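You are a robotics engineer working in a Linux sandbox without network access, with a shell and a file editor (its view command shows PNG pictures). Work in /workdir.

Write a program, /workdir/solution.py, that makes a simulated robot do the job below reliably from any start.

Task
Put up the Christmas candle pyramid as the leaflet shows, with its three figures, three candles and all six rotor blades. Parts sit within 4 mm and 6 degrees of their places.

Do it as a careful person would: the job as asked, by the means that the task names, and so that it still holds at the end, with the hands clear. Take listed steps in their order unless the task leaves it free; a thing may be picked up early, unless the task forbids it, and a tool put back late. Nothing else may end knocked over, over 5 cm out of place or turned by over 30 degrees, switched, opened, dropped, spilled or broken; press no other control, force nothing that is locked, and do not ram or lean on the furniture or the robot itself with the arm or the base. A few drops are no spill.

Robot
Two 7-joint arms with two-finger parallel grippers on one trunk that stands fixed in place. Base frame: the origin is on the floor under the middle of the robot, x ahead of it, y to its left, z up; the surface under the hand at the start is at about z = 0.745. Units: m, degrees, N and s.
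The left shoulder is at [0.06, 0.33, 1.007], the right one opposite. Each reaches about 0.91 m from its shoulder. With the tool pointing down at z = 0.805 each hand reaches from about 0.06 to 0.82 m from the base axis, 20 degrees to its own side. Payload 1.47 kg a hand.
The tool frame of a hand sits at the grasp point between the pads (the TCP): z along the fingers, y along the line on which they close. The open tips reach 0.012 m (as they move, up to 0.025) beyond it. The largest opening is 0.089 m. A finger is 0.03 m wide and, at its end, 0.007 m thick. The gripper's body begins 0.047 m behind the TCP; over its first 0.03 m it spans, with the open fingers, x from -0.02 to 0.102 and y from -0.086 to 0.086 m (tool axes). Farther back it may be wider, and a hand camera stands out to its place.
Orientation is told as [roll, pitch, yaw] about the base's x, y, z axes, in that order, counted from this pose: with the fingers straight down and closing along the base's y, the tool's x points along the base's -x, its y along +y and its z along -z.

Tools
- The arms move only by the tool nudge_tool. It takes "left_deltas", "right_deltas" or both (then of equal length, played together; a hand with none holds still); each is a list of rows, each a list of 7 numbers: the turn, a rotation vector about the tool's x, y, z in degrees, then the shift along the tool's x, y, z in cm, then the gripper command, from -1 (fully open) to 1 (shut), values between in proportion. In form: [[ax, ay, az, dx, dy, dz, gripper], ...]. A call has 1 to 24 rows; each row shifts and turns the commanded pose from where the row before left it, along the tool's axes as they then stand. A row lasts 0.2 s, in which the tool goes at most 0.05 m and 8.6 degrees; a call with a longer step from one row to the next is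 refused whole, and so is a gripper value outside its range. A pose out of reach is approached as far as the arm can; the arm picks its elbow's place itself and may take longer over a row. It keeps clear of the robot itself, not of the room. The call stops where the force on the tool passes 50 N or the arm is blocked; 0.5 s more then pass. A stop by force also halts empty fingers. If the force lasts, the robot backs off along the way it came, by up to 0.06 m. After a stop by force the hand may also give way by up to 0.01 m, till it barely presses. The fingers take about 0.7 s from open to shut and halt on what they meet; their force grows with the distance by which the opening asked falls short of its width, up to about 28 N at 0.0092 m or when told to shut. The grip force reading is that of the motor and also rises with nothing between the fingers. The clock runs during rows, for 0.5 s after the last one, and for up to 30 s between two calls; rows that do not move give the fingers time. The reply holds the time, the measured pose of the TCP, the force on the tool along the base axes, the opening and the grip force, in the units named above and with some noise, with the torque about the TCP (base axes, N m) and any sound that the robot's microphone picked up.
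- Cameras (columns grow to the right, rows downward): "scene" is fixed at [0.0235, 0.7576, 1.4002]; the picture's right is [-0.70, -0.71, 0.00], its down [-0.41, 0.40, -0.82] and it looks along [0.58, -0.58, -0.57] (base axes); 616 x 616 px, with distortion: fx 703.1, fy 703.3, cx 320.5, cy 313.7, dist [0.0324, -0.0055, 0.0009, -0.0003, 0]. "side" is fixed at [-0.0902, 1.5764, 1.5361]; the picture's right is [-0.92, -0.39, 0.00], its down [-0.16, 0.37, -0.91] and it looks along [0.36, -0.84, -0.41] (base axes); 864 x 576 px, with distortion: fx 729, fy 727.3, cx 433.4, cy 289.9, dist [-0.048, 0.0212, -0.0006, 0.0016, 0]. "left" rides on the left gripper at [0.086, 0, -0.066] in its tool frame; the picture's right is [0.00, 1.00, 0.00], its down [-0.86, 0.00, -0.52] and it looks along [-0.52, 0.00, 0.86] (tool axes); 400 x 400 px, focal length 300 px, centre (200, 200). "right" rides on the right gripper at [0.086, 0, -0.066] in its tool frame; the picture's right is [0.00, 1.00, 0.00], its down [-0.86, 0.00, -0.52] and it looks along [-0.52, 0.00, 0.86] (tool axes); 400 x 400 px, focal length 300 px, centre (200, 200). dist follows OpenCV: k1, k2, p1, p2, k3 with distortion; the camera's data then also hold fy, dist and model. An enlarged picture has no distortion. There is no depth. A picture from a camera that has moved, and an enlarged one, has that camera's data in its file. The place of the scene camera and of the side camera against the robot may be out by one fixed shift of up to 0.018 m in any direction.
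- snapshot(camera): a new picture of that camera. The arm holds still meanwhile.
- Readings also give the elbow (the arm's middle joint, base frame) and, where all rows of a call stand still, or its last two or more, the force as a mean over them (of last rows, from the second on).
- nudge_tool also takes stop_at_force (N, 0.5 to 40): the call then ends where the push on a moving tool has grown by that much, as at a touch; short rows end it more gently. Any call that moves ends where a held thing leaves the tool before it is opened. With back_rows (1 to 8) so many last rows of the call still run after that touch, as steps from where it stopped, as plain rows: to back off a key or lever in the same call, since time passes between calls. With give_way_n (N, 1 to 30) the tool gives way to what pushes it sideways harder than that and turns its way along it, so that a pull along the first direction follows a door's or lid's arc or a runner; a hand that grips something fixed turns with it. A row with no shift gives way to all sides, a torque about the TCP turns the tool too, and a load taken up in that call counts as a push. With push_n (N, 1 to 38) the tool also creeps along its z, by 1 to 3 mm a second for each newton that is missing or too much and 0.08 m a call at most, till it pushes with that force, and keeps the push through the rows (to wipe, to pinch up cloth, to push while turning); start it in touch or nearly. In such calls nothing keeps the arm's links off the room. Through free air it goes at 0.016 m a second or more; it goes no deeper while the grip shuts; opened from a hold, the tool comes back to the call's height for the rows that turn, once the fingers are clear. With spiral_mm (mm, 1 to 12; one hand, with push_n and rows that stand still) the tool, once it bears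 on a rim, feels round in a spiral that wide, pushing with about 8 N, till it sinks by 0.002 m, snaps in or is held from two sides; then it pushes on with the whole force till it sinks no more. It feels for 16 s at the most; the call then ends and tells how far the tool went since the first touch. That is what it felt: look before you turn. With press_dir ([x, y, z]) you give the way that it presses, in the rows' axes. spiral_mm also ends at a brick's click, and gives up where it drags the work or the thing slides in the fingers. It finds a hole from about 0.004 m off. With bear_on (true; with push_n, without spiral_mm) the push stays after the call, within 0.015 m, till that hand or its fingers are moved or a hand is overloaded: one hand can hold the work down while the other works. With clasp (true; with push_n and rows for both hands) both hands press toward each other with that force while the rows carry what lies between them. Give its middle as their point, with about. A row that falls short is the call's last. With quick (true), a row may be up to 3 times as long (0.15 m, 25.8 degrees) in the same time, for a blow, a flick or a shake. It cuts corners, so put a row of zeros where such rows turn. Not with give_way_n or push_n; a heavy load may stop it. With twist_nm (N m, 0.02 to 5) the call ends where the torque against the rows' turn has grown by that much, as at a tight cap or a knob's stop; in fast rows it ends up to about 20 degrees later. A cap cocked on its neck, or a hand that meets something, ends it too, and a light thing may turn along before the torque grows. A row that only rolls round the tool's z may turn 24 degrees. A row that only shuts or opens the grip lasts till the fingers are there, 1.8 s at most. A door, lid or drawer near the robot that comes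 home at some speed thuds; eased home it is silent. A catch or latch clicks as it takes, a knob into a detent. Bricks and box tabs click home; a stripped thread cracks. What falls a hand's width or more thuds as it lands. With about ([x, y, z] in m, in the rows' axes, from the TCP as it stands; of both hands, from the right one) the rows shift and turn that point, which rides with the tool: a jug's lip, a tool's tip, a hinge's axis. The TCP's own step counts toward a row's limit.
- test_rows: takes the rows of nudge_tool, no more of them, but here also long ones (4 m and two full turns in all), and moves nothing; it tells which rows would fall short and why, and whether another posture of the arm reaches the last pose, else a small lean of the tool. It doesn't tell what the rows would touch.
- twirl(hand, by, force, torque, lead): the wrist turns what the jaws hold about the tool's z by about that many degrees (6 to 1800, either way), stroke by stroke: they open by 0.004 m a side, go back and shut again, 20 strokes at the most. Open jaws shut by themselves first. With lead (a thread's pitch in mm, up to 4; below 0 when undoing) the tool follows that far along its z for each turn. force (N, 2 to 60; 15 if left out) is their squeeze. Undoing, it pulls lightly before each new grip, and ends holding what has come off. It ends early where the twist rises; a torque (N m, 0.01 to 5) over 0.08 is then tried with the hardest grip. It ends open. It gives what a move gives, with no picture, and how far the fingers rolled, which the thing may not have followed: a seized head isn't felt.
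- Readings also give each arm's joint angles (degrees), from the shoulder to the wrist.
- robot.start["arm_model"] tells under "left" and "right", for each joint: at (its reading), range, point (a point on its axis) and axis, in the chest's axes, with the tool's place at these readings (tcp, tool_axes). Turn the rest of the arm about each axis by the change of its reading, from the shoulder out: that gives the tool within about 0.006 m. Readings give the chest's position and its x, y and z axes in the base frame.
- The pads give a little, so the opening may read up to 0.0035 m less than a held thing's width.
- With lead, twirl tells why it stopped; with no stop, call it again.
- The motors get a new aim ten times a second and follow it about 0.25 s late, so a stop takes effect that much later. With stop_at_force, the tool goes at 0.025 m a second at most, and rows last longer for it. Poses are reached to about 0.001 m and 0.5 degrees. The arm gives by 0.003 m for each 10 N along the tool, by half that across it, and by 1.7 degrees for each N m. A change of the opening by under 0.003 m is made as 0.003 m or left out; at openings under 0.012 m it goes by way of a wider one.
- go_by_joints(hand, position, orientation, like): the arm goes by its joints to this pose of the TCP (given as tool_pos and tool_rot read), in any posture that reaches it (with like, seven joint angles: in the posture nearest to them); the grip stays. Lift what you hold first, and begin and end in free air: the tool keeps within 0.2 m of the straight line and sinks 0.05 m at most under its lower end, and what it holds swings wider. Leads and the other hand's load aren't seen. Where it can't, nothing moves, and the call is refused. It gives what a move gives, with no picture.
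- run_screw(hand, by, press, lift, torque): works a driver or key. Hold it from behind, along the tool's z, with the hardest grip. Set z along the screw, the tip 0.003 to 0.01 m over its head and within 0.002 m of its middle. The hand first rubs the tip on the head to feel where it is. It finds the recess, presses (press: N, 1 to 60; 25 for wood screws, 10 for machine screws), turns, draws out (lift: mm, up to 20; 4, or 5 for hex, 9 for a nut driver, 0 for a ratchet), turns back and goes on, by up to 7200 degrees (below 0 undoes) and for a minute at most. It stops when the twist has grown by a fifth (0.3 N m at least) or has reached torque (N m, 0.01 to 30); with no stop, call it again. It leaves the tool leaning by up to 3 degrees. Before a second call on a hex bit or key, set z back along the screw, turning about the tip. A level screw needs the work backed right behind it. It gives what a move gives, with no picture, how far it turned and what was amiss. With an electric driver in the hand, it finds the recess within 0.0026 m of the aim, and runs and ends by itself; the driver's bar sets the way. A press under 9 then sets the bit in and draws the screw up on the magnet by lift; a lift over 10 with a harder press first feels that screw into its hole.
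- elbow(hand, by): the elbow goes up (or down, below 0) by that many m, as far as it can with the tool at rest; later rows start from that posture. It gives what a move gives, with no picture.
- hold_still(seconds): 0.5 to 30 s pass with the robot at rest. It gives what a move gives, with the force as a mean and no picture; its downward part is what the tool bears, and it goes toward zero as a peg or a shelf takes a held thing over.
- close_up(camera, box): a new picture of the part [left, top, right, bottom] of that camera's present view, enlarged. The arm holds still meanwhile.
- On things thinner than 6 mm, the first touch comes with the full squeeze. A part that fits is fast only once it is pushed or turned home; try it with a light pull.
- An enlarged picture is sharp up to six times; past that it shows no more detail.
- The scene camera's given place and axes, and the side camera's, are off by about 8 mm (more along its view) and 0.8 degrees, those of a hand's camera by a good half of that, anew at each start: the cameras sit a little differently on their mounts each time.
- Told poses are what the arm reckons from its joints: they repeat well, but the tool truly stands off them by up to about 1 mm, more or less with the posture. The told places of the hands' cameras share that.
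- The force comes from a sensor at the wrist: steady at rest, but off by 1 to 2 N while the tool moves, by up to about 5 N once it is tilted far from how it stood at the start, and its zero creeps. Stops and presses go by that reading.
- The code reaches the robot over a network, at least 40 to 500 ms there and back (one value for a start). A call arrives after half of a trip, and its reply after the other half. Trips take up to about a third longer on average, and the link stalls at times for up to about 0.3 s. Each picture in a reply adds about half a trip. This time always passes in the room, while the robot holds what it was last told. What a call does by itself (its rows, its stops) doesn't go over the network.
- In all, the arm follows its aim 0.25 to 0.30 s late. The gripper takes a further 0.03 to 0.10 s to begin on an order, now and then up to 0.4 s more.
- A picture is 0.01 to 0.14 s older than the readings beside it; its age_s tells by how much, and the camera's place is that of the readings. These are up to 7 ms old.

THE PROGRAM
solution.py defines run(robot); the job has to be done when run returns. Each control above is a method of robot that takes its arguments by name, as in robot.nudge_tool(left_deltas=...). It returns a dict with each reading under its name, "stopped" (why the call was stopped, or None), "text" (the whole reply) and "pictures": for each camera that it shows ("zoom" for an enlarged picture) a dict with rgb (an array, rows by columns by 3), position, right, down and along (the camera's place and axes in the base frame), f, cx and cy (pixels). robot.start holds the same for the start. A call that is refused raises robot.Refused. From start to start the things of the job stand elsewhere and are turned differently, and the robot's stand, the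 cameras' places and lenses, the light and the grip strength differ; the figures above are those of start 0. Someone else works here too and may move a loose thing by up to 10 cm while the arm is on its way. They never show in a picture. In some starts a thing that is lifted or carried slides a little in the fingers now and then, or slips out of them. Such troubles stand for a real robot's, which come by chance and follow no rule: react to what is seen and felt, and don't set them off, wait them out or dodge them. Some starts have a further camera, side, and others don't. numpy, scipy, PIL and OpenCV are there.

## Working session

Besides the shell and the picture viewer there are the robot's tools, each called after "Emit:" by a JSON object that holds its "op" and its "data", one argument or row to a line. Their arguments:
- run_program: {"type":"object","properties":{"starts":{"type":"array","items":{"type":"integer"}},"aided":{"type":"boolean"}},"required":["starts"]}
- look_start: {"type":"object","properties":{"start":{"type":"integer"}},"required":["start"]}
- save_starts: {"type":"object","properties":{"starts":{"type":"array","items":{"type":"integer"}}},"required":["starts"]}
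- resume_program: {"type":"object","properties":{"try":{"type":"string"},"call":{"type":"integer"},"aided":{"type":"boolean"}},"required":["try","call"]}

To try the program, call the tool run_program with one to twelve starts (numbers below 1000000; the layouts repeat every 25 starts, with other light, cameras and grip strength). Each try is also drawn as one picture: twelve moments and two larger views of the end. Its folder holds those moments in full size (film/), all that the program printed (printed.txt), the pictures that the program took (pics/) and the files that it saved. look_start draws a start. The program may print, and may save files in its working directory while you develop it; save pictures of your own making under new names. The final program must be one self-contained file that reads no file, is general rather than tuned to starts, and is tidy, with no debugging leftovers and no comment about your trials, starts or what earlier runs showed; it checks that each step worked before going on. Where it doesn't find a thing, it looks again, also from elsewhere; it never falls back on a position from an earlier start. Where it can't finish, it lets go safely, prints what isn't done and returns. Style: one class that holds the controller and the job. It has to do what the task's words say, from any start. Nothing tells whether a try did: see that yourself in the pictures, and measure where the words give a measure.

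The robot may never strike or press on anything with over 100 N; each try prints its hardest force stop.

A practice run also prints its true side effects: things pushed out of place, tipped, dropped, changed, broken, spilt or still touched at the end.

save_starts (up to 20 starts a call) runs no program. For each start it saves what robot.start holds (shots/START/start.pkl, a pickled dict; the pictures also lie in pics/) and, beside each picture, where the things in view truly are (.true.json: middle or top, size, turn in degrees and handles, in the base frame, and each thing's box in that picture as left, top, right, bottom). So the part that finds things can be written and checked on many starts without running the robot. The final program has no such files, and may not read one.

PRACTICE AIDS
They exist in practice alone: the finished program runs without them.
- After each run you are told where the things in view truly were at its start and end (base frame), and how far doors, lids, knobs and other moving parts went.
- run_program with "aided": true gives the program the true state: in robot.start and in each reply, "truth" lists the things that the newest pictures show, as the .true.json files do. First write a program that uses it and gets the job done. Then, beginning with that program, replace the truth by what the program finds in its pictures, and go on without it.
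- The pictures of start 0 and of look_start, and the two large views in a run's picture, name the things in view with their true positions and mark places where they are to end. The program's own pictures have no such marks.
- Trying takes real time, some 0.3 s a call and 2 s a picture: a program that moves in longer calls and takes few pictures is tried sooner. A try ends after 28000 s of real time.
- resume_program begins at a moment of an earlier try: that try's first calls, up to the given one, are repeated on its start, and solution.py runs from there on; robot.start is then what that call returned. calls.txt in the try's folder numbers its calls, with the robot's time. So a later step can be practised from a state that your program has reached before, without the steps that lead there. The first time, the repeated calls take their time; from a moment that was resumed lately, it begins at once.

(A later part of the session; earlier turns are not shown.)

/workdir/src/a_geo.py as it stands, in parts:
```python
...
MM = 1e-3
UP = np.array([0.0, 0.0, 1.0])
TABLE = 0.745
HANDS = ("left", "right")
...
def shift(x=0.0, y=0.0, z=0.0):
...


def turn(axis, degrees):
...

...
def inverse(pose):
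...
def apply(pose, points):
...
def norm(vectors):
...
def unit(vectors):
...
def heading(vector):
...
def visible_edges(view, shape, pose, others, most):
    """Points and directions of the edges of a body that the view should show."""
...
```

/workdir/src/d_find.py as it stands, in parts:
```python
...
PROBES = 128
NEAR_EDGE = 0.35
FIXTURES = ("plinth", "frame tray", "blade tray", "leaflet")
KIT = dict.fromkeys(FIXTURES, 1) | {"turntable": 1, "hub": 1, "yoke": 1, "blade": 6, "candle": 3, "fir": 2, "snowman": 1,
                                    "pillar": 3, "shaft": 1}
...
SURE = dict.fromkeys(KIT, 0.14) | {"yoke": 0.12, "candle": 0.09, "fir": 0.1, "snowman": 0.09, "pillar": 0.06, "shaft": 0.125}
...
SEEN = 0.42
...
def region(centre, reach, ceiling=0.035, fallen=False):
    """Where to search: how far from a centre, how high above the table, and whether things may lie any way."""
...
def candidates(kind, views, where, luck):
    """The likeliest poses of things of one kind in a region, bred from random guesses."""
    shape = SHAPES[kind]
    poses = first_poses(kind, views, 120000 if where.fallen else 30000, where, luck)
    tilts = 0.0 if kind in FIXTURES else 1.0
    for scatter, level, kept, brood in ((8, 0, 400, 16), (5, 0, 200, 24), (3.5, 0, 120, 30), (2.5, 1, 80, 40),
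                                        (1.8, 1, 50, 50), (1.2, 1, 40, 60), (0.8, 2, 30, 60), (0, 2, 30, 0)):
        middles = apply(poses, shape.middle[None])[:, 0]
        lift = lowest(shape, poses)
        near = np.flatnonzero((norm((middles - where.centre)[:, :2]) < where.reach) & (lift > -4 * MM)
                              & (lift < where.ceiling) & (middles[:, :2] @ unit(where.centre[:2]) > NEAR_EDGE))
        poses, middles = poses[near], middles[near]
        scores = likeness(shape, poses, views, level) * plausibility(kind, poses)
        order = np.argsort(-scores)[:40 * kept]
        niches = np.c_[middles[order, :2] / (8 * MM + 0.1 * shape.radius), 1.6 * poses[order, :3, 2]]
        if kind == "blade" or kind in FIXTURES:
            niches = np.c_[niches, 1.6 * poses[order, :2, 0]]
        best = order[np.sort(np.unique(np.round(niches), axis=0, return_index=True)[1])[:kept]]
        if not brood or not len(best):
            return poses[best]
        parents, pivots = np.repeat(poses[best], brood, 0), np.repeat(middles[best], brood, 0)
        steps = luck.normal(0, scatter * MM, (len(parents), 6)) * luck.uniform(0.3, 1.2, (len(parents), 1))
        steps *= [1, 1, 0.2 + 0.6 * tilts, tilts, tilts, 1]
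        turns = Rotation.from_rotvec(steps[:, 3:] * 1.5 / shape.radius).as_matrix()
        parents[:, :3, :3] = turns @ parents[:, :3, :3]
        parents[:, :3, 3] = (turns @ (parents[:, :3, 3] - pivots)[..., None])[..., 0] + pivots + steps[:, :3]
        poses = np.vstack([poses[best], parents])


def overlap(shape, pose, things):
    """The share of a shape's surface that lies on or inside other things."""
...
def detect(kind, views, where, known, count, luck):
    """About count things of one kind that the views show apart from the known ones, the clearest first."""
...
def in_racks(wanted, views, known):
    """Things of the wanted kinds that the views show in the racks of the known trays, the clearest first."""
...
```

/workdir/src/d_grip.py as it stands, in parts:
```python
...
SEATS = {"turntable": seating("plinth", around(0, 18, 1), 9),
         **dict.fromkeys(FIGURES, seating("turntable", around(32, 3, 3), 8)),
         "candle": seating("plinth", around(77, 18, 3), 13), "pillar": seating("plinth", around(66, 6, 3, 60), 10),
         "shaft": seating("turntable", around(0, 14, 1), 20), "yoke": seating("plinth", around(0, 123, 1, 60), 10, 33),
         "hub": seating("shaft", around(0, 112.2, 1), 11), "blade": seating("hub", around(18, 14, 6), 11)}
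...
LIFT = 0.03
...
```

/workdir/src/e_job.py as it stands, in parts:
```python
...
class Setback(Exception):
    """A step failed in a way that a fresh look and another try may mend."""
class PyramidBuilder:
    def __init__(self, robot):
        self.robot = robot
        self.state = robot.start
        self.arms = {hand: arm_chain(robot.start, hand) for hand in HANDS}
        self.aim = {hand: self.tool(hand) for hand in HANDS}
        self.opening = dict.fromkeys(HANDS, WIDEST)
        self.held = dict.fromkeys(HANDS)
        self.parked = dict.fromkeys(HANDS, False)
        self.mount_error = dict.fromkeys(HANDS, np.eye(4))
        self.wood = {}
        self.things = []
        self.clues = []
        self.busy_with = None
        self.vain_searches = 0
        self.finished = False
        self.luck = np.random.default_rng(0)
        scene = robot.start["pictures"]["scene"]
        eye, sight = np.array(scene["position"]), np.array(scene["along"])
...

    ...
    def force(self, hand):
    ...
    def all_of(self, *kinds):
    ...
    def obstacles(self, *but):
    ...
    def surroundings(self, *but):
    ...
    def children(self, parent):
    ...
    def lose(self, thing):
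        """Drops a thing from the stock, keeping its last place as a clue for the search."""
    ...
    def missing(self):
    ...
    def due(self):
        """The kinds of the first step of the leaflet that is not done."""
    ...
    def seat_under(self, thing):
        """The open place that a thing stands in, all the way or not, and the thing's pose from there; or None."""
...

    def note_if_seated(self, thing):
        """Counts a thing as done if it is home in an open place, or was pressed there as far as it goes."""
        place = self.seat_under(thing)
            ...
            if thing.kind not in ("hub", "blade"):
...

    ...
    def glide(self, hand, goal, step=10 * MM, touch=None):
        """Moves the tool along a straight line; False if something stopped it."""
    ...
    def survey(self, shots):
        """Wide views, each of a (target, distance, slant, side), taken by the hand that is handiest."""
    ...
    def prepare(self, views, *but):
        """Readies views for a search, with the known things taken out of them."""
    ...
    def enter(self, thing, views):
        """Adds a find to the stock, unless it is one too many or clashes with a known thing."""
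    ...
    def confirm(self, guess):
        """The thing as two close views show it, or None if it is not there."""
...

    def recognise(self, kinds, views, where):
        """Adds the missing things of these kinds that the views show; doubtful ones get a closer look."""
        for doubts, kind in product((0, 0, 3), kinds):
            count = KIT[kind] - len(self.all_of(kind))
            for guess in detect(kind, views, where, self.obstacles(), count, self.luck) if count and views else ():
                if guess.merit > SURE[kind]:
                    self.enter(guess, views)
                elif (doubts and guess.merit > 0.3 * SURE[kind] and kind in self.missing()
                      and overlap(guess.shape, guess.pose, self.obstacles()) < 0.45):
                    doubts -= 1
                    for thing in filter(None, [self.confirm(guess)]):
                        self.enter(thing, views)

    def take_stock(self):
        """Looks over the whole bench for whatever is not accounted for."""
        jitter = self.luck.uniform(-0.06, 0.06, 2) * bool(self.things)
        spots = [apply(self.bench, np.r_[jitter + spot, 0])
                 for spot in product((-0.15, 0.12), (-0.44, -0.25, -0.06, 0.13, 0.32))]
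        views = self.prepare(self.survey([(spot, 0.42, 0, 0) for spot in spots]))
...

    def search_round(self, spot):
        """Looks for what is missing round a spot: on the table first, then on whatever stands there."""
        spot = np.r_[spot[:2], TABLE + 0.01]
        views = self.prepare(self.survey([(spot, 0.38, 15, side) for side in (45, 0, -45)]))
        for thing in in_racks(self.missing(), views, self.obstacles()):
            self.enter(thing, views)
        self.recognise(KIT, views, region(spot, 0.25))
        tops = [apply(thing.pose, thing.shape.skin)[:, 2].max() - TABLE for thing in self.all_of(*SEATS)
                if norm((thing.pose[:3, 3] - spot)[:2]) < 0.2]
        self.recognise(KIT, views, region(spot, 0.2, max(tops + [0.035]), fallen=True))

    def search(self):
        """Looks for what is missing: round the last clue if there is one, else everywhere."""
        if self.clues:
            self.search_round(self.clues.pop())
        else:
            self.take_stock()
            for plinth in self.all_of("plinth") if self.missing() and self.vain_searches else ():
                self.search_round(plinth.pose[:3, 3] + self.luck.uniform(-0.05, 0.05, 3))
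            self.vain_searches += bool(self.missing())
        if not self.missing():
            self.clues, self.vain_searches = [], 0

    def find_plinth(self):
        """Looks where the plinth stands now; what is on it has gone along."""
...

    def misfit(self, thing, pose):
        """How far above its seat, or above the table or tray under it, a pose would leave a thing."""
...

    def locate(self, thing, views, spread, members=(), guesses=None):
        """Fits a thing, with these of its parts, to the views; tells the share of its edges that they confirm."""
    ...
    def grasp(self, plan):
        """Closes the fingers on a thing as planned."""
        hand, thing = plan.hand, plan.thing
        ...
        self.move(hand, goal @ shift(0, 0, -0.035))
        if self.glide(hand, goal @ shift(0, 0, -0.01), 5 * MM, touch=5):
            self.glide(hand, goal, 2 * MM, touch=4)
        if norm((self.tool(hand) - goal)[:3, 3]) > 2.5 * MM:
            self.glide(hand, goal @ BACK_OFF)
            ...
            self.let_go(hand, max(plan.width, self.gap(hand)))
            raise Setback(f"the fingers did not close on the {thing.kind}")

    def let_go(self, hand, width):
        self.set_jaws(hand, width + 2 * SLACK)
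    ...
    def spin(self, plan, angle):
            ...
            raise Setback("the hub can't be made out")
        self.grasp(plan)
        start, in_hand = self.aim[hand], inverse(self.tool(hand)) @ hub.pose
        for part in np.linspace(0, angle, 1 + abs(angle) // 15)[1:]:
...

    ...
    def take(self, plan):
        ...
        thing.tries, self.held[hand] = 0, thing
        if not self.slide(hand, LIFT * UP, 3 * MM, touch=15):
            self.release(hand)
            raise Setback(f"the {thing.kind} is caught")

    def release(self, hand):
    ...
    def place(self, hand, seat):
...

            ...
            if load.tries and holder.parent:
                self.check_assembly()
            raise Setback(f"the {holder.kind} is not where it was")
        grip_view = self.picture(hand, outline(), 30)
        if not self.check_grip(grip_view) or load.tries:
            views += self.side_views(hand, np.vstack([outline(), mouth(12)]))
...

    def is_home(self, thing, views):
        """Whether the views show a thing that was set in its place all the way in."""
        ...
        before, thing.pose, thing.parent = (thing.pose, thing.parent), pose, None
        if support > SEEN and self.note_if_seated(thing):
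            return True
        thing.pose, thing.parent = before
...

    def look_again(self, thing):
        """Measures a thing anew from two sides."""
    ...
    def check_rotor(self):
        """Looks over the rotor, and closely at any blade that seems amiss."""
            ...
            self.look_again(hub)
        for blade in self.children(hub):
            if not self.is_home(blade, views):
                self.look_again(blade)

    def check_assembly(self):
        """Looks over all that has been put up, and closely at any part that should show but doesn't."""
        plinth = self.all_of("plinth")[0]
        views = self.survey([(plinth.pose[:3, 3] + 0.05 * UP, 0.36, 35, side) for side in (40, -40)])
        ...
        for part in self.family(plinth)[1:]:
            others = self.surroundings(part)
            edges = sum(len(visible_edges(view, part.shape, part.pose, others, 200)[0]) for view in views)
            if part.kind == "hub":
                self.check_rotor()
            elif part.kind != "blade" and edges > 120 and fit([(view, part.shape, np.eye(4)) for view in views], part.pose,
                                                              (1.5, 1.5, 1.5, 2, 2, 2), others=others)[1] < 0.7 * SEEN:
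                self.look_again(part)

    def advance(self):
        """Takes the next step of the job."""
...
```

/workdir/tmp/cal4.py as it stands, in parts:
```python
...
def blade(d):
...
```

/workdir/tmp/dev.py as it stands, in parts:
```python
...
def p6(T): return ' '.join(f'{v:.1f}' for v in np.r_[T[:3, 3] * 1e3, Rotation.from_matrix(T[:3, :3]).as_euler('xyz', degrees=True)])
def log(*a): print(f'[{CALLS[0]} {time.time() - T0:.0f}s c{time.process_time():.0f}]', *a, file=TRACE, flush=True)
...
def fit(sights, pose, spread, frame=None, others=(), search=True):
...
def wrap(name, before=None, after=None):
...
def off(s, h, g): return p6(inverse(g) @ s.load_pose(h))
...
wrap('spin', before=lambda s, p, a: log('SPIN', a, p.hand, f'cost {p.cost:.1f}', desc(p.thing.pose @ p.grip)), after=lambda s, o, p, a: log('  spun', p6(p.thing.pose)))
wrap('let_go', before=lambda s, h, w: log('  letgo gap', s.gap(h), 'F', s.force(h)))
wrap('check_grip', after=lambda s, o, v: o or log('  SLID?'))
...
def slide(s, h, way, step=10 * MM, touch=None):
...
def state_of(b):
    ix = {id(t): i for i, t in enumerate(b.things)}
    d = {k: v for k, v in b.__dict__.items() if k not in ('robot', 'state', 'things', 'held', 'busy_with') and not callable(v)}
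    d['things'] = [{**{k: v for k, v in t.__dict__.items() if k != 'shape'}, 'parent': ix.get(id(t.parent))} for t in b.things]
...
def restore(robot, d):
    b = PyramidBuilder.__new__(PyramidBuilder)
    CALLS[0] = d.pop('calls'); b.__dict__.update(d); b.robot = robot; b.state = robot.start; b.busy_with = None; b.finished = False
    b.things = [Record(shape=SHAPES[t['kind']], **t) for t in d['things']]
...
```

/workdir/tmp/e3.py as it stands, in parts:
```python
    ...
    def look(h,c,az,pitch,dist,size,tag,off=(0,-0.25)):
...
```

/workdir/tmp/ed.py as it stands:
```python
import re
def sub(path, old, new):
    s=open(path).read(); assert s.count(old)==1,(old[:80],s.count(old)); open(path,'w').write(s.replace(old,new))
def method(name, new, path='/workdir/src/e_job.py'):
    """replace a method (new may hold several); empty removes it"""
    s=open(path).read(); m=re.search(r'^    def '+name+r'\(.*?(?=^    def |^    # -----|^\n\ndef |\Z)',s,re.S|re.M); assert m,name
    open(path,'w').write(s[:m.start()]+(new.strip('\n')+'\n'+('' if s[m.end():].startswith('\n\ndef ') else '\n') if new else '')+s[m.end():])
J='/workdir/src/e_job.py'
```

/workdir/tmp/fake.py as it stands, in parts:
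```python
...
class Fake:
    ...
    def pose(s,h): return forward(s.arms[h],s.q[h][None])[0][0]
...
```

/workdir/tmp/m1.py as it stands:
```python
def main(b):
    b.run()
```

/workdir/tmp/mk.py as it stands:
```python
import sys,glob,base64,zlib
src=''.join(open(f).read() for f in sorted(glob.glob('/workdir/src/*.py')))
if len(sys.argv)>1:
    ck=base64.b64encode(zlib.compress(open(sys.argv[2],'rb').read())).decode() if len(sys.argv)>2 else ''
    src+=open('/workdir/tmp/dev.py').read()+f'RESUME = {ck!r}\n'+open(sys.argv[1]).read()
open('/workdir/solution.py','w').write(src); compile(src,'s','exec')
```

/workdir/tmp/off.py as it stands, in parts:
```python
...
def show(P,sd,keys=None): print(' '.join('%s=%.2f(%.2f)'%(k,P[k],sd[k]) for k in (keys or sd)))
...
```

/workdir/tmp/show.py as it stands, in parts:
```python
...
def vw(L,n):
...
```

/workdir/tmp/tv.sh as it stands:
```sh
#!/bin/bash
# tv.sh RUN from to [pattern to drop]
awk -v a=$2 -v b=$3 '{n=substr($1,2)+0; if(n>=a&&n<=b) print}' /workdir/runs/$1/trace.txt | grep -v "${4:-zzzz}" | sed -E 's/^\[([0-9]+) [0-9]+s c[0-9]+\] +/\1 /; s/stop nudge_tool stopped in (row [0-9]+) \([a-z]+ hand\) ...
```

```bash
cd /workdir && cp -r src tmp/src_023 && cat > tmp/e1.py <<'EOF'
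exec(open('/workdir/tmp/ed.py').read())
F='/workdir/src/d_find.py'
sub(F,"NEAR_EDGE = 0.35\n","")
sub(F,"""        near = np.flatnonzero((norm((middles - where.centre)[:, :2]) < where.reach) & (lift > -4 * MM)
                              & (lift < where.ceiling) & (middles[:, :2] @ unit(where.centre[:2]) > NEAR_EDGE))
""","""        ahead = (norm(middles[:, :2]) > 0.36) & (middles[:, :2] @ unit(where.centre[:2]) > 0.22)
        near = np.flatnonzero(ahead & (norm((middles - where.centre)[:, :2]) < where.reach)
                              & (lift > -4 * MM) & (lift < where.ceiling))
""")
sub(J,"""        self.clues = []
        self.busy_with = None
""","""        self.clues = []
        self.phantoms = []
        self.busy_with = None
""")
sub(J,"        self.finished = False\n        self.luck","        self.final_checks = 0\n        self.finished = False\n        self.luck")
method('note_if_seated','''
    def note_if_seated(self, thing, slack=0.0):
        """Counts a thing as done if it is home in an open place, or was pressed there as far as it goes."""
        place = self.seat_under(thing)
        if place and place.off[2, 3] < (3.2 + 2 * thing.presses) * MM + slack:
            thing.parent, thing.seat = place.holder, place.seat
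            if thing.kind not in ("hub", "blade"):
                thing.pose = place.holder.pose @ place.seat @ turn("z", heading(place.off[:2, 0]))
        return thing.parent is not None
''')
method('recognise','''
    def recognise(self, kinds, views, where):
        """Adds the missing things of these kinds that the views show; doubtful ones get a closer look."""
        for doubts, kind in product((0, 0, 3), kinds):
            count = KIT[kind] - len(self.all_of(kind))
            known = self.obstacles() + [phantom for phantom in self.phantoms if phantom.kind == kind]
            for guess in detect(kind, views, where, known, count, self.luck) if count and views else ():
                if guess.merit > SURE[kind]:
                    self.enter(guess, views)
                elif (doubts and guess.merit > 0.3 * SURE[kind] and kind in self.missing()
                      and overlap(guess.shape, guess.pose, self.obstacles()) < 0.45):
                    doubts -= 1
                    thing = self.confirm(guess)
                    if thing:
                        self.enter(thing, views)
                    else:
                        self.phantoms.append(guess)
''')
method('search_round','''
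    def search_round(self, spot):
        """Looks for what is missing round a spot: on the table first, then on whatever stands there."""
        spot = np.r_[spot[:2], TABLE + 0.01]
        views = self.survey([(spot, 0.38, 15, side) for side in (45, 0, -45)])
        for holder in self.all_of("frame tray", "blade tray"):
            if self.shows(views, holder, 400) and self.locate(holder, views, (3, 3, 1, 0.2, 0.2, 1.5)) < 0.7 * SEEN:
                self.lose(holder)
        self.prepare(views)
        self.recognise(FIXTURES, views, region(spot, 0.35))
        for thing in in_racks(self.missing(), views, self.obstacles()):
            self.enter(thing, views)
        self.recognise(KIT, views, region(spot, 0.25))
        tops = [apply(thing.pose, thing.shape.skin)[:, 2].max() - TABLE for thing in self.all_of(*SEATS)
                if norm((thing.pose[:3, 3] - spot)[:2]) < 0.2]
        self.recognise(KIT, views, region(spot, 0.2, max(tops + [0.035]), fallen=True))
''')
sub(J,"""            self.vain_searches += bool(self.missing())
        if not self.missing():
            self.clues, self.vain_searches = [], 0
""","""            self.vain_searches += bool(self.missing())
            self.phantoms = self.phantoms if self.vain_searches % 2 else []
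        if not self.missing():
            self.clues, self.phantoms, self.vain_searches = [], [], 0
""")
sub(J,'''    def misfit(self, thing, pose):''','''    def shows(self, views, thing, least):
        """Whether the views should show at least that many points of a thing's edges."""
        others = self.surroundings(thing)
        return sum(len(visible_edges(view, thing.shape, thing.pose, others, 200)[0]) for view in views) >= least

    def misfit(self, thing, pose):''')
sub(J,'''            others = self.surroundings(part)
            edges = sum(len(visible_edges(view, part.shape, part.pose, others, 200)[0]) for view in views)
            if part.kind == "hub":
                self.check_rotor()
            elif part.kind != "blade" and edges > 120 and fit([(view, part.shape, np.eye(4)) for view in views], part.pose,
                                                              (1.5, 1.5, 1.5, 2, 2, 2), others=others)[1] < 0.7 * SEEN:
                self.look_again(part)
''','''            if part.kind == "hub":
                self.check_rotor()
            elif part.kind != "blade" and self.shows(views, part, 120):
                sights = [(view, part.shape, np.eye(4)) for view in views]
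                if fit(sights, part.pose, (1.5, 1.5, 1.5, 2, 2, 2), others=self.surroundings(part))[1] < 0.7 * SEEN:
                    self.look_again(part)
''')
sub(J,'''    def is_home(self, thing, views):''','''    def is_home(self, thing, views, slack=0.0):''')
sub(J,'''        if support > SEEN and self.note_if_seated(thing):
            return True''','''        if support > SEEN and self.note_if_seated(thing, slack):
            return True''')
sub(J,'''        for blade in self.children(hub):
            if not self.is_home(blade, views):
                self.look_again(blade)
''','''        for blade in self.children(hub):
            known = blade.pose
            if self.is_home(blade, views, 2.5 * MM):
                blade.pose = known
            else:
                self.look_again(blade)
''')
sub(J,'''        else:
            self.check_assembly()
            self.finished = not self.due()
''','''        else:
            self.final_checks += 1
            if self.final_checks <= 2:
                self.check_assembly()
            self.finished = not self.due()
''')
sub(J,'''        if self.glide(hand, goal @ shift(0, 0, -0.01), 5 * MM, touch=5):
            self.glide(hand, goal, 2 * MM, touch=4)
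''','''        near, idle = self.glide(hand, goal @ shift(0, 0, -0.01), 5 * MM, touch=5), self.force(hand)
        if near:
            self.glide(hand, goal, 2 * MM, touch=4)
''')
sub(J,'''        """Closes the fingers on a thing as planned."""''','''        """Closes the fingers on a thing as planned; tells the force that the hand read while it was empty."""''')
sub(J,'''            raise Setback(f"the fingers did not close on the {thing.kind}")
''','''            raise Setback(f"the fingers did not close on the {thing.kind}")
        return idle
''')
sub(J,'''        self.grasp(plan)
        if self.seat_under(thing) and''','''        idle = self.grasp(plan)
        if self.seat_under(thing) and''')
sub(J,'''        if not self.slide(hand, LIFT * UP, 3 * MM, touch=15):
            self.release(hand)
            raise Setback(f"the {thing.kind} is caught")
''','''        self.lift(hand, idle)

    def lift(self, hand, idle):
        """Lifts the gripped part; if its peg binds, so that the tray's weight hangs on it, sets it back."""
        load, start = self.held[hand], self.aim[hand]
        most = 1.1 + 0.2 * load.failures + 0.7 * (load.kind == "turntable")
        for rise in (5 * MM, LIFT - 5 * MM):
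            if not self.slide(hand, rise * UP, 3 * MM, touch=15) or (idle - self.force(hand)) @ UP > most:
                self.glide(hand, start @ shift(0, 0, MM), 2 * MM, touch=4)
                self.release(hand)
                raise Setback(f"the {load.kind} is caught")
''')
sub('/workdir/tmp/dev.py',"b.busy_with = None; b.finished = False","b.busy_with = None; b.finished = False; b.phantoms = []; b.final_checks = 0")
sub('/workdir/tmp/dev.py',"'held', 'busy_with')","'held', 'busy_with', 'phantoms')")
sub('/workdir/tmp/dev.py',"wrap('let_go',","wrap('lift', after=lambda s, o, h, idle: log('  dF', (s.force(h) - idle).round(1)))\nwrap('let_go',")
EOF
python3 tmp/e1.py && cat > tmp/t3.py <<'EOF'
exec(open('tmp/fake.py').read()); exec(open('tmp/show.py').read().split("if __name__")[0].split('\n',1)[1])
for run,ck,lay,sets in (('023_start64',637,64,([136,137,138],[140,141,142],[0,1,2],[3,4,5])),):
    L=load(run)
    for ns in sets:
        r,b=restore(f'runs/{run}/ck{ck}.pkl',lay); b.held=dict.fromkeys(HANDS)
        views=[vw(L,n+(8 if n<8 else 0)) for n in ns]
        for t in b.all_of('frame tray','blade tray'):
            e=sum(len(visible_edges(v,t.shape,t.pose,b.surroundings(t),200)[0]) for v in views); p=t.pose
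            print(ns,t.kind,e,round(b.locate(t,views,(3,3,1,.2,.2,1.5)),2),p6(inverse(p)@t.pose))
EOF
OMP_NUM_THREADS=1 python3 tmp/t3.py; grep -n "SEARCH" runs/022*/trace.txt runs/023_start{52,70}/trace.txt | head -20
```

```text
[136, 137, 138] frame tray 0 0.0 [-0.  0.  0.  0.  0. -0.]
[136, 137, 138] blade tray 334 0.13 [ 0. -0.  0.  0.  0.  0.]
[140, 141, 142] frame tray 0 0.0 [-0.  0.  0.  0.  0. -0.]
[140, 141, 142] blade tray 344 0.1 [ 0. -0.  0.  0.  0.  0.]
[0, 1, 2] frame tray 390 0.94 [ 0.35 -0.11 -0.06 -0.01 -0.02  0.02]
[0, 1, 2] blade tray 0 0.0 [ 0. -0.  0.  0.  0.  0.]
[3, 4, 5] frame tray 405 0.95 [-0.2   0.22 -0.09 -0.03 -0.05 -0.04]
[3, 4, 5] blade tray 299 0.91 [-0.34  0.01 -0.07  0.01 -0.04 -0.19]
runs/022_start50/trace.txt:3:[29 39s c7] SEARCH ['plinth', 'frame tray', 'blade tray', 'leaflet', 'turntable', 'hub', 'yoke', 'blade', 'candle', 'fir', 'snowman', 'pillar', 'shaft'] 0
runs/022_start50/trace.txt:819:[1021 3253s c470] SEARCH ['blade'] 1
runs/022_start52/trace.txt:3:[29 52s c7] SEARCH ['plinth', 'frame tray', 'blade tray', 'leaflet', 'turntable', 'hub', 'yoke', 'blade', 'candle', 'fir', 'snowman', 'pillar', 'shaft'] 0
runs/022_start61/trace.txt:3:[29 43s c7] SEARCH ['plinth', 'frame tray', 'blade tray', 'leaflet', 'turntable', 'hub', 'yoke', 'blade', 'candle', 'fir', 'snowman', 'pillar', 'shaft'] 0
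runs/022_start70/trace.txt:3:[28 40s c7] SEARCH ['plinth', 'frame tray', 'blade tray', 'leaflet', 'turntable', 'hub', 'yoke', 'blade', 'candle', 'fir', 'snowman', 'pillar', 'shaft'] 0
runs/022_start71/trace.txt:3:[29 45s c7] SEARCH ['plinth', 'frame tray', 'blade tray', 'leaflet', 'turntable', 'hub', 'yoke', 'blade', 'candle', 'fir', 'snowman', 'pillar', 'shaft'] 0
runs/022_start73/trace.txt:3:[29 47s c7] SEARCH ['plinth', 'frame tray', 'blade tray', 'leaflet', 'turntable', 'hub', 'yoke', 'blade', 'candle', 'fir', 'snowman', 'pillar', 'shaft'] 0
runs/022_start73/trace.txt:68:[251 1568s c276] SEARCH ['snowman'] 0
runs/022_start73/trace.txt:86:[365 1764s c292] SEARCH ['turntable'] 1
runs/023_start52/trace.txt:3:[29 33s c4] SEARCH ['plinth', 'frame tray', 'blade tray', 'leaflet', 'turntable', 'hub', 'yoke', 'blade', 'candle', 'fir', 'snowman', 'pillar', 'shaft'] 0
runs/023_start70/trace.txt:3:[28 27s c4] SEARCH ['plinth', 'frame tray', 'blade tray', 'leaflet', 'turntable', 'hub', 'yoke', 'blade', 'candle', 'fir', 'snowman', 'pillar', 'shaft'] 0
```

```bash
cd /workdir && sed -i 's/self.shows(views, holder, 400)/self.shows(views, holder, 250)/' src/e_job.py && python3 tmp/mk.py tmp/m1.py && python3 -m pyflakes solution.py 2>/dev/null | head
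```

```text
(no output)
```

Emit:
{"op": "run_program", "data": {
  "starts": [86,28,32,41],
  "aided": true
}}

```text
start 86: the program ran to its end; ended at 1623 s after 902 calls; force stops 0; side effects: none; picture: runs/026_start86/film.png
truly, at the start (base frame, m): pyramid plinth middle [0.619, 0.162, 0.76], turned 169.0 degrees; turntable middle [0.608, 0.353, 0.768], turned -90.0 degrees; wooden snowman middle [0.496, -0.063, 0.781], turned -90.0 degrees; wooden fir middle [0.455, -0.114, 0.775], turned -158.0 degrees; wooden fir middle [0.412, -0.273, 0.756], turned 72.0 degrees; slim red candle middle [0.715, -0.265, 0.772], turned -121.0 degrees; turned pillar middle [0.7, 0.515, 0.815], turned -90.0 degrees; slim red candle middle [0.529, -0.143, 0.778], turned 136.0 degrees; turned pillar middle [0.7, 0.455, 0.815], turned -90.0 degrees; slim red candle middle [0.455, -0.051, 0.772], turned -152.0 degrees; turned pillar middle [0.7, 0.395, 0.815], turned -90.0 degrees; pyramid shaft middle [0.7, 0.335, 0.812], turned -90.0 degrees; three-armed yoke middle [0.555, 0.473, 0.755], turned -90.0 degrees; rotor hub middle [0.512, 0.345, 0.774], turned -90.0 degrees; rotor blade middle [0.724, -0.016, 0.763], turned 135.0 degrees; rotor blade middle [0.698, -0.185, 0.767], turned -90.0 degrees
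truly, at the end (base frame, m): pyramid plinth middle [0.619, 0.162, 0.76], turned 169.0 degrees; turntable middle [0.619, 0.162, 0.78], turned -82.0 degrees; wooden snowman middle [0.639, 0.137, 0.795], turned -95.0 degrees; wooden fir middle [0.588, 0.158, 0.796], turned -155.0 degrees; wooden fir middle [0.631, 0.192, 0.796], turned 123.0 degrees; slim red candle middle [0.547, 0.137, 0.79], turned -66.0 degrees; turned pillar middle [0.681, 0.184, 0.814], turned -101.0 degrees; slim red candle middle [0.677, 0.112, 0.79], turned 146.0 degrees; turned pillar middle [0.607, 0.097, 0.814], turned -86.0 degrees; slim red candle middle [0.634, 0.238, 0.79], turned -31.0 degrees; turned pillar middle [0.569, 0.205, 0.814], turned -86.0 degrees; pyramid shaft middle [0.619, 0.162, 0.838], turned 151.0 degrees; three-armed yoke middle [0.635, 0.167, 0.87], turned -71.0 degrees; rotor hub middle [0.619, 0.162, 0.912], turned 159.0 degrees; rotor blade middle [0.669, 0.202, 0.903], turned 39.0 degrees; rotor blade middle [0.629, 0.099, 0.904], turned -81.0 degrees
Setback: the fir lies otherwise than it seemed.
Setback: the blade lies otherwise than it seemed.
Setback: the blade did not go in.
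The pyramid is up.

start 28: the program ran to its end; ended at 1435 s after 860 calls; force stops 0; side effects: none; picture: runs/026_start28/film.png
truly, at the start (base frame, m): pyramid plinth middle [0.625, 0.05, 0.76], turned 67.0 degrees; turntable middle [0.658, 0.253, 0.768], turned -90.0 degrees; wooden snowman middle [0.469, -0.122, 0.756], turned -71.0 degrees; wooden fir middle [0.546, -0.246, 0.782], turned -90.0 degrees; wooden fir middle [0.505, -0.337, 0.775], turned 91.0 degrees; slim red candle middle [0.507, -0.191, 0.772], turned 17.0 degrees; turned pillar middle [0.75, 0.415, 0.815], turned -90.0 degrees; slim red candle middle [0.578, -0.193, 0.778], turned 175.0 degrees; turned pillar middle [0.75, 0.355, 0.815], turned -90.0 degrees; slim red candle middle [0.546, -0.287, 0.778], turned -90.0 degrees; turned pillar middle [0.75, 0.295, 0.815], turned -90.0 degrees; pyramid shaft middle [0.75, 0.235, 0.812], turned -90.0 degrees; three-armed yoke middle [0.605, 0.373, 0.755], turned -90.0 degrees; rotor hub middle [0.562, 0.245, 0.774], turned -90.0 degrees; rotor blade middle [0.748, -0.163, 0.767], turned -90.0 degrees; rotor blade middle [0.808, -0.14, 0.752], turned 78.0 degrees
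truly, at the end (base frame, m): pyramid plinth middle [0.625, 0.05, 0.76], turned 67.0 degrees; turntable middle [0.625, 0.049, 0.78], turned -78.0 degrees; wooden snowman middle [0.635, 0.08, 0.795], turned -64.0 degrees; wooden fir middle [0.646, 0.026, 0.796], turned -77.0 degrees; wooden fir middle [0.594, 0.043, 0.796], turned 148.0 degrees; slim red candle middle [0.564, 0.003, 0.79], turned 33.0 degrees; turned pillar middle [0.633, -0.016, 0.813], turned -98.0 degrees; slim red candle middle [0.615, 0.127, 0.79], turned 169.0 degrees; turned pillar middle [0.678, 0.09, 0.814], turned -98.0 degrees; slim red candle middle [0.696, 0.019, 0.79], turned -68.0 degrees; turned pillar middle [0.564, 0.075, 0.814], turned -83.0 degrees; pyramid shaft middle [0.625, 0.05, 0.838], turned -100.0 degrees; three-armed yoke middle [0.639, 0.059, 0.87], turned -53.0 degrees; rotor hub middle [0.626, 0.05, 0.912], turned 175.0 degrees; rotor blade middle [0.652, -0.009, 0.903], turned -65.0 degrees; rotor blade middle [0.689, 0.043, 0.903], turned -5.0 degrees
Setback: the turntable is not where it was.
The pyramid is up.

start 32: the program ran to its end; ended at 1901 s after 1022 calls; force stops 0; side effects: none; picture: runs/026_start32/film.png
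truly, at the start (base frame, m): pyramid plinth middle [0.702, 0.008, 0.76], turned 170.0 degrees; turntable middle [0.658, 0.203, 0.768], turned -90.0 degrees; wooden snowman middle [0.546, -0.213, 0.781], turned -90.0 degrees; wooden fir middle [0.522, -0.312, 0.781], turned 87.0 degrees; wooden fir middle [0.513, -0.439, 0.756], turned 173.0 degrees; slim red candle middle [0.722, -0.133, 0.772], turned 125.0 degrees; turned pillar middle [0.75, 0.365, 0.815], turned -90.0 degrees; slim red candle middle [0.546, -0.254, 0.778], turned -90.0 degrees; turned pillar middle [0.75, 0.305, 0.815], turned -90.0 degrees; slim red candle middle [0.505, -0.35, 0.772], turned 63.0 degrees; turned pillar middle [0.75, 0.245, 0.815], turned -90.0 degrees; pyramid shaft middle [0.75, 0.185, 0.812], turned -90.0 degrees; three-armed yoke middle [0.605, 0.323, 0.755], turned -90.0 degrees; rotor hub middle [0.562, 0.195, 0.774], turned -90.0 degrees; rotor blade middle [0.748, -0.213, 0.767], turned -90.0 degrees; rotor blade middle [0.748, -0.335, 0.767], turned -90.0 degrees
truly, at the end (base frame, m): pyramid plinth middle [0.702, 0.006, 0.76], turned 171.0 degrees; turntable middle [0.702, 0.006, 0.78], turned -73.0 degrees; wooden snowman middle [0.709, 0.037, 0.795], turned 78.0 degrees; wooden fir middle [0.706, -0.028, 0.785], turned -122.0 degrees; wooden fir middle [0.726, -0.016, 0.796], turned 7.0 degrees; slim red candle middle [0.762, -0.042, 0.79], turned 126.0 degrees; turned pillar middle [0.651, 0.047, 0.814], turned -99.0 degrees; slim red candle middle [0.631, -0.021, 0.79], turned -174.0 degrees; turned pillar middle [0.692, -0.059, 0.813], turned -114.0 degrees; slim red candle middle [0.714, 0.082, 0.79], turned 164.0 degrees; turned pillar middle [0.764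, 0.03, 0.814], turned -99.0 degrees; pyramid shaft middle [0.703, 0.006, 0.839], turned 47.0 degrees; three-armed yoke middle [0.718, 0.012, 0.87], turned -69.0 degrees; rotor hub middle [0.703, 0.009, 0.913], turned -16.0 degrees; rotor blade middle [0.572, 0.022, 0.759], turned -6.0 degrees; rotor blade middle [0.688, 0.07, 0.898], turned 104.0 degrees
Setback: the blade can't be set in with this grip.
Setback: the blade is not where it should be.
Setback: the blade is not where it should be.
Setback: the left arm found no free way.
Setback: the left arm found no free way.
Setback: the left arm found no free way.
Setback: the left arm found no free way.
Setback: the left arm found no free way.
Setback: the left arm found no free way.
Setback: the left arm found no free way.
Not done: 1 x blade
dev stop

start 41: the program ran to its end; ended at 1785 s after 1017 calls; force stops 0; side effects: none; picture: runs/026_start41/film.png
truly, at the start (base frame, m): pyramid plinth middle [0.576, 0.018, 0.76], turned -77.0 degrees; turntable middle [0.658, 0.203, 0.768], turned -90.0 degrees; wooden snowman middle [0.734, -0.267, 0.78], turned 36.0 degrees; wooden fir middle [0.546, -0.296, 0.782], turned -90.0 degrees; wooden fir middle [0.546, -0.378, 0.782], turned -90.0 degrees; slim red candle middle [0.532, -0.137, 0.772], turned -54.0 degrees; turned pillar middle [0.75, 0.365, 0.815], turned -90.0 degrees; slim red candle middle [0.647, -0.133, 0.772], turned 44.0 degrees; turned pillar middle [0.75, 0.305, 0.815], turned -90.0 degrees; slim red candle middle [0.546, -0.337, 0.778], turned -90.0 degrees; turned pillar middle [0.75, 0.245, 0.815], turned -90.0 degrees; pyramid shaft middle [0.75, 0.185, 0.812], turned -90.0 degrees; three-armed yoke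 middle [0.616, 0.35, 0.755], turned -73.0 degrees; rotor hub middle [0.562, 0.195, 0.774], turned -90.0 degrees; rotor blade middle [0.798, -0.151, 0.753], turned 91.0 degrees; rotor blade middle [0.837, -0.328, 0.752], turned 88.0 degrees
truly, at the end (base frame, m): pyramid plinth middle [0.576, 0.018, 0.76], turned -77.0 degrees; turntable middle [0.576, 0.017, 0.78], turned -93.0 degrees; wooden snowman middle [0.544, 0.019, 0.795], turned 36.0 degrees; wooden fir middle [0.594, 0.044, 0.796], turned -139.0 degrees; wooden fir middle [0.591, -0.011, 0.796], turned -62.0 degrees; slim red candle middle [0.629, -0.039, 0.79], turned -66.0 degrees; turned pillar middle [0.556, -0.047, 0.814], turned -107.0 degrees; slim red candle middle [0.502, 0.001, 0.79], turned 60.0 degrees; turned pillar middle [0.64, 0.031, 0.814], turned -108.0 degrees; slim red candle middle [0.599, 0.091, 0.79], turned -107.0 degrees; turned pillar middle [0.531, 0.065, 0.814], turned -92.0 degrees; pyramid shaft middle [0.576, 0.015, 0.839], turned -100.0 degrees; three-armed yoke middle [0.592, 0.018, 0.87], turned -77.0 degrees; rotor hub middle [0.573, 0.01, 0.913], turned -98.0 degrees; rotor blade middle [0.798, -0.151, 0.753], turned 91.0 degrees; rotor blade middle [0.524, 0.051, 0.905], turned 141.0 degrees
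Setback: the plinth is not where it was.
Setback: the blade did not go in.
Setback: the blade did not go in.
Setback: the blade did not go in.
Setback: no grip suits the blade.
Setback: no grip suits the blade.
Setback: no grip suits the blade.
Setback: no grip suits the blade.
Setback: no grip suits the blade.
Setback: no grip suits the blade.
Not done: 1 x blade
dev stop
```

```bash
cd /workdir; W=170 tmp/tv.sh 026_start32 30 2000 'touch\|stop nudge\|detect\|appraise\|lifted\|letgo\|fit#\|ENTER\| insert\|dF'
```

```text
83 racks [('blade', 0.31, 617, -289, 766, 3), ('blade', 0.3, 617, -167, 766, 3), ('blade', 0.29, 683, -167, 766, 3), ('blade', 0.26, 683, -289, 765, 3), ('blade', 0.24, 7
83 TAKE turntable 658.5 202.9 750.7 -0.1 -0.1 60.3 left cost 0.8 w22 az-74 lean15 
112 pecks [[0.4, 0.3, -0.3], [0.5, 0.3, -0.3]]
115 VERIFIED turntable True
115 TAKE fir 517.4 -409.6 758.3 105.1 67.1 7.4 right cost 4.0 w24 az84 lean66 
144 SLID?
149 pecks [[0.0, 0.2, -1.5], [0.1, -0.2, -1.5]]
152 VERIFIED fir True
152 TAKE snowman 547.1 -212.8 752.9 0.9 -0.1 -0.0 right cost 1.0 w20 az-90 lean29 
172 SLID?
182 MEASURED 2 -0.6 2.1 0.3 0.4 2.5 -0.0
199 pecks [[-0.0, -0.6, 4.3], [0.2, -1.6, 4.8], [0.6, 1.2, -1.1], [0.5, 0.0, -1.6]]
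202 VERIFIED snowman True
202 TAKE fir 523.7 -312.3 750.8 0.5 0.3 -132.0 right cost 1.2 w24 az-115 lean15 
224 SLID?
232 MEASURED 2 -0.1 -1.0 0.2 -2.2 -1.7 0.3
241 pecks [[-0.4, 0.8, -1.1], [-0.4, 0.9, -1.1]]
244 VERIFIED fir True
244 TAKE candle 546.6 -254.3 751.8 -0.1 0.3 -0.0 right cost 0.8 w14 az121 lean15 
271 pecks [[0.2, -0.1, -0.5], [0.2, 0.0, -0.5]]
274 VERIFIED candle True
274 TAKE candle 723.4 -133.1 746.0 0.9 0.3 -127.6 right cost 1.0 w14 az20 lean16 
288 SLID?
296 MEASURED 2 0.3 -0.5 -2.6 -0.7 0.1 -0.3
305 pecks [[0.7, -0.1, 0.2], [0.3, -0.0, 0.2]]
308 VERIFIED candle True
308 TAKE candle 506.6 -350.0 745.9 0.4 -0.4 -80.6 right cost 1.0 w14 az-110 lean30 
336 pecks [[-0.3, 0.2, -0.3], [0.1, 0.4, -0.3]]
339 VERIFIED candle True
339 TAKE pillar 751.0 365.7 751.2 0.2 -0.6 -0.1 left cost 1.0 w14 az1 lean16 
370 pecks [[-0.2, -0.2, -1.7], [0.9, -0.5, -2.0]]
373 VERIFIED pillar True
373 TAKE pillar 750.7 305.4 750.9 0.1 -0.3 -0.1 left cost 0.9 w14 az0 lean15 
396 SLID?
406 pecks [[0.0, 0.3, 7.0], [1.5, 0.6, 7.6], [-0.9, 0.6, -2.4], [0.7, 0.4, -2.2]]
409 VERIFIED pillar True
409 TAKE pillar 751.3 245.5 750.8 0.2 -0.6 -0.0 left cost 0.8 w14 az-14 lean30 
436 pecks [[-0.5, 0.2, -2.2], [0.4, -0.2, -2.3]]
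439 VERIFIED pillar True
439 TAKE shaft 750.6 184.8 749.2 0.1 0.0 0.1 left cost 0.8 w10 az-15 lean15 
466 pecks [[0.6, -0.3, -0.6], [1.2, -0.6, -0.6]]
469 VERIFIED shaft True
469 TAKE yoke 588.0 322.8 750.6 -0.1 0.1 0.1 left cost 2.3 w16 az-61 lean5 
496 pecks [[0.9, -0.1, -1.7], [0.7, -0.8, -2.0]]
499 VERIFIED yoke True
499 TAKE hub 562.2 194.9 751.1 -0.2 0.3 90.0 left cost 1.0 w16 az89 lean15 
528 pecks [[-0.9, -0.5, -0.7], [0.3, -0.1, -0.9]]
531 VERIFIED hub True
531 TAKE blade 616.9 -289.2 765.8 -1.9 2.9 -89.9 right cost 3.0 w9 az96 lean18 
560 pecks [[-0.8, -0.1, 0.9], [-2.0, 0.1, 0.1]]
563 VERIFIED blade True
563 TAKE blade 616.9 -167.0 765.7 -2.1 2.4 -90.0 right cost 3.5 w9 az-99 lean13 
594 pecks [[0.2, 1.0, 0.4], [1.5, 0.5, -1.3]]
597 VERIFIED blade True
597 TAKE blade 683.0 -167.3 766.1 -1.8 2.7 -90.1 right cost 3.5 w9 az92 lean48 
619 SLID?
627 MEASURED 2 -0.6 -0.3 -10.0 -0.6 -10.3 0.4
635 pecks [[0.9, -0.3, -4.9], [0.5, 0.4, -10.0]]
638 VERIFIED blade True
638 TAKE blade 683.1 -289.2 765.2 -1.0 2.7 -89.8 right cost 3.3 w9 az-91 lean32 
668 pecks [[0.7, -0.9, -1.8], [0.7, 0.3, -3.1]]
671 VERIFIED blade True
671 SPIN -30 right cost 2.0 az16 lean31
684 spun 701.9 8.0 888.7 -0.8 -0.6 15.8
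684 TAKE blade 749.5 -289.3 764.4 -0.7 2.2 -90.0 right cost 4.9 w9 az91 lean37 
703 SLID?
713 MEASURED 2 -0.1 -1.1 3.7 -0.6 3.1 1.9
713 SETBACK in place : the blade can't be set in with this grip
713 PUTDOWN blade
720 TAKE blade 596.8 -65.4 756.8 -32.0 10.0 -179.9 right cost 4.6 w9 az32 lean54 
738 SLID?
746 MEASURED 2 1.7 -0.8 -1.3 -0.2 -0.4 0.8
754 pecks [[-0.4, 0.3, 0.5], [-0.9, 1.4, 0.2]]
757 VERIFIED blade True
757 SPIN 90 right cost 3.2 az-37 lean27
778 spun 703.7 5.3 889.4 4.2 -2.0 106.1
778 TAKE blade 749.3 -167.5 765.5 -1.1 2.6 -90.0 right cost 3.3 w9 az91 lean48 
798 SLID?
806 MEASURED 2 -3.0 -0.1 -8.1 -0.4 4.7 0.2
815 pecks [[1.3, -0.7, -1.5], [0.7, -1.0, -2.2]]
818 CHECK ROTOR
828 LOOK AGAIN blade
839 LOSE blade
839 SETBACK in look_again : the blade is not where it should be
839 SEARCH ['blade'] 1
851 racks []
851 TAKE blade 539.9 16.8 751.5 -48.0 -12.2 -11.6 right cost 6.9 w13 az-113 lean18 STOP 582.8 35.9 758.4 -32.0 10.0 135.0
865 PUTDOWN blade
875 TAKE blade 583.1 36.0 763.1 -31.9 10.0 135.2 left cost 2.6 w9 az-20 lean62 
895 REFUSED go_by_joints it found no way there; nothing moved {'position': [0.652, -0.044, 1.1], 'orientation': [-12.511, 59.651, 130.408], 'like': [36.993, 13.918, -0.48
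907 SLID?
911 pecks [[-0.1, 1.0, 1.2], [-0.0, 0.6, -2.7]]
912 SOUND ['heard: thud']
914 CHECK ROTOR
924 LOOK AGAIN blade
935 LOSE blade
935 SETBACK in look_again : the blade is not where it should be
935 SEARCH ['blade'] 1
947 racks []
947 SPIN 90 left cost 3.0 az-86 lean27
964 spun 704.0 4.5 890.4 4.8 -2.5 -166.2
964 SPIN 30 right cost 2.7 az5 lean28
981 spun 703.8 7.0 889.1 4.7 -3.7 -137.1
981 TAKE blade 525.3 25.2 757.1 -33.2 -0.4 -5.9 left cost 3.3 w9 az-34 lean54 
997 SETBACK in move : the left arm found no free way
997 SETBACK in move : the left arm found no free way
997 SETBACK in move : the left arm found no free way
997 SETBACK in move : the left arm found no free way
997 PUTDOWN blade
1002 TAKE blade 525.4 25.5 755.4 -32.8 -1.5 -5.8 left cost 5.6 w9 az-43 lean48 
1013 SETBACK in move : the left arm found no free way
1013 SETBACK in move : the left arm found no free way
1013 SETBACK in move : the left arm found no free way
1013 PUTDOWN blade
1021 ENOUGH
1021 end
```

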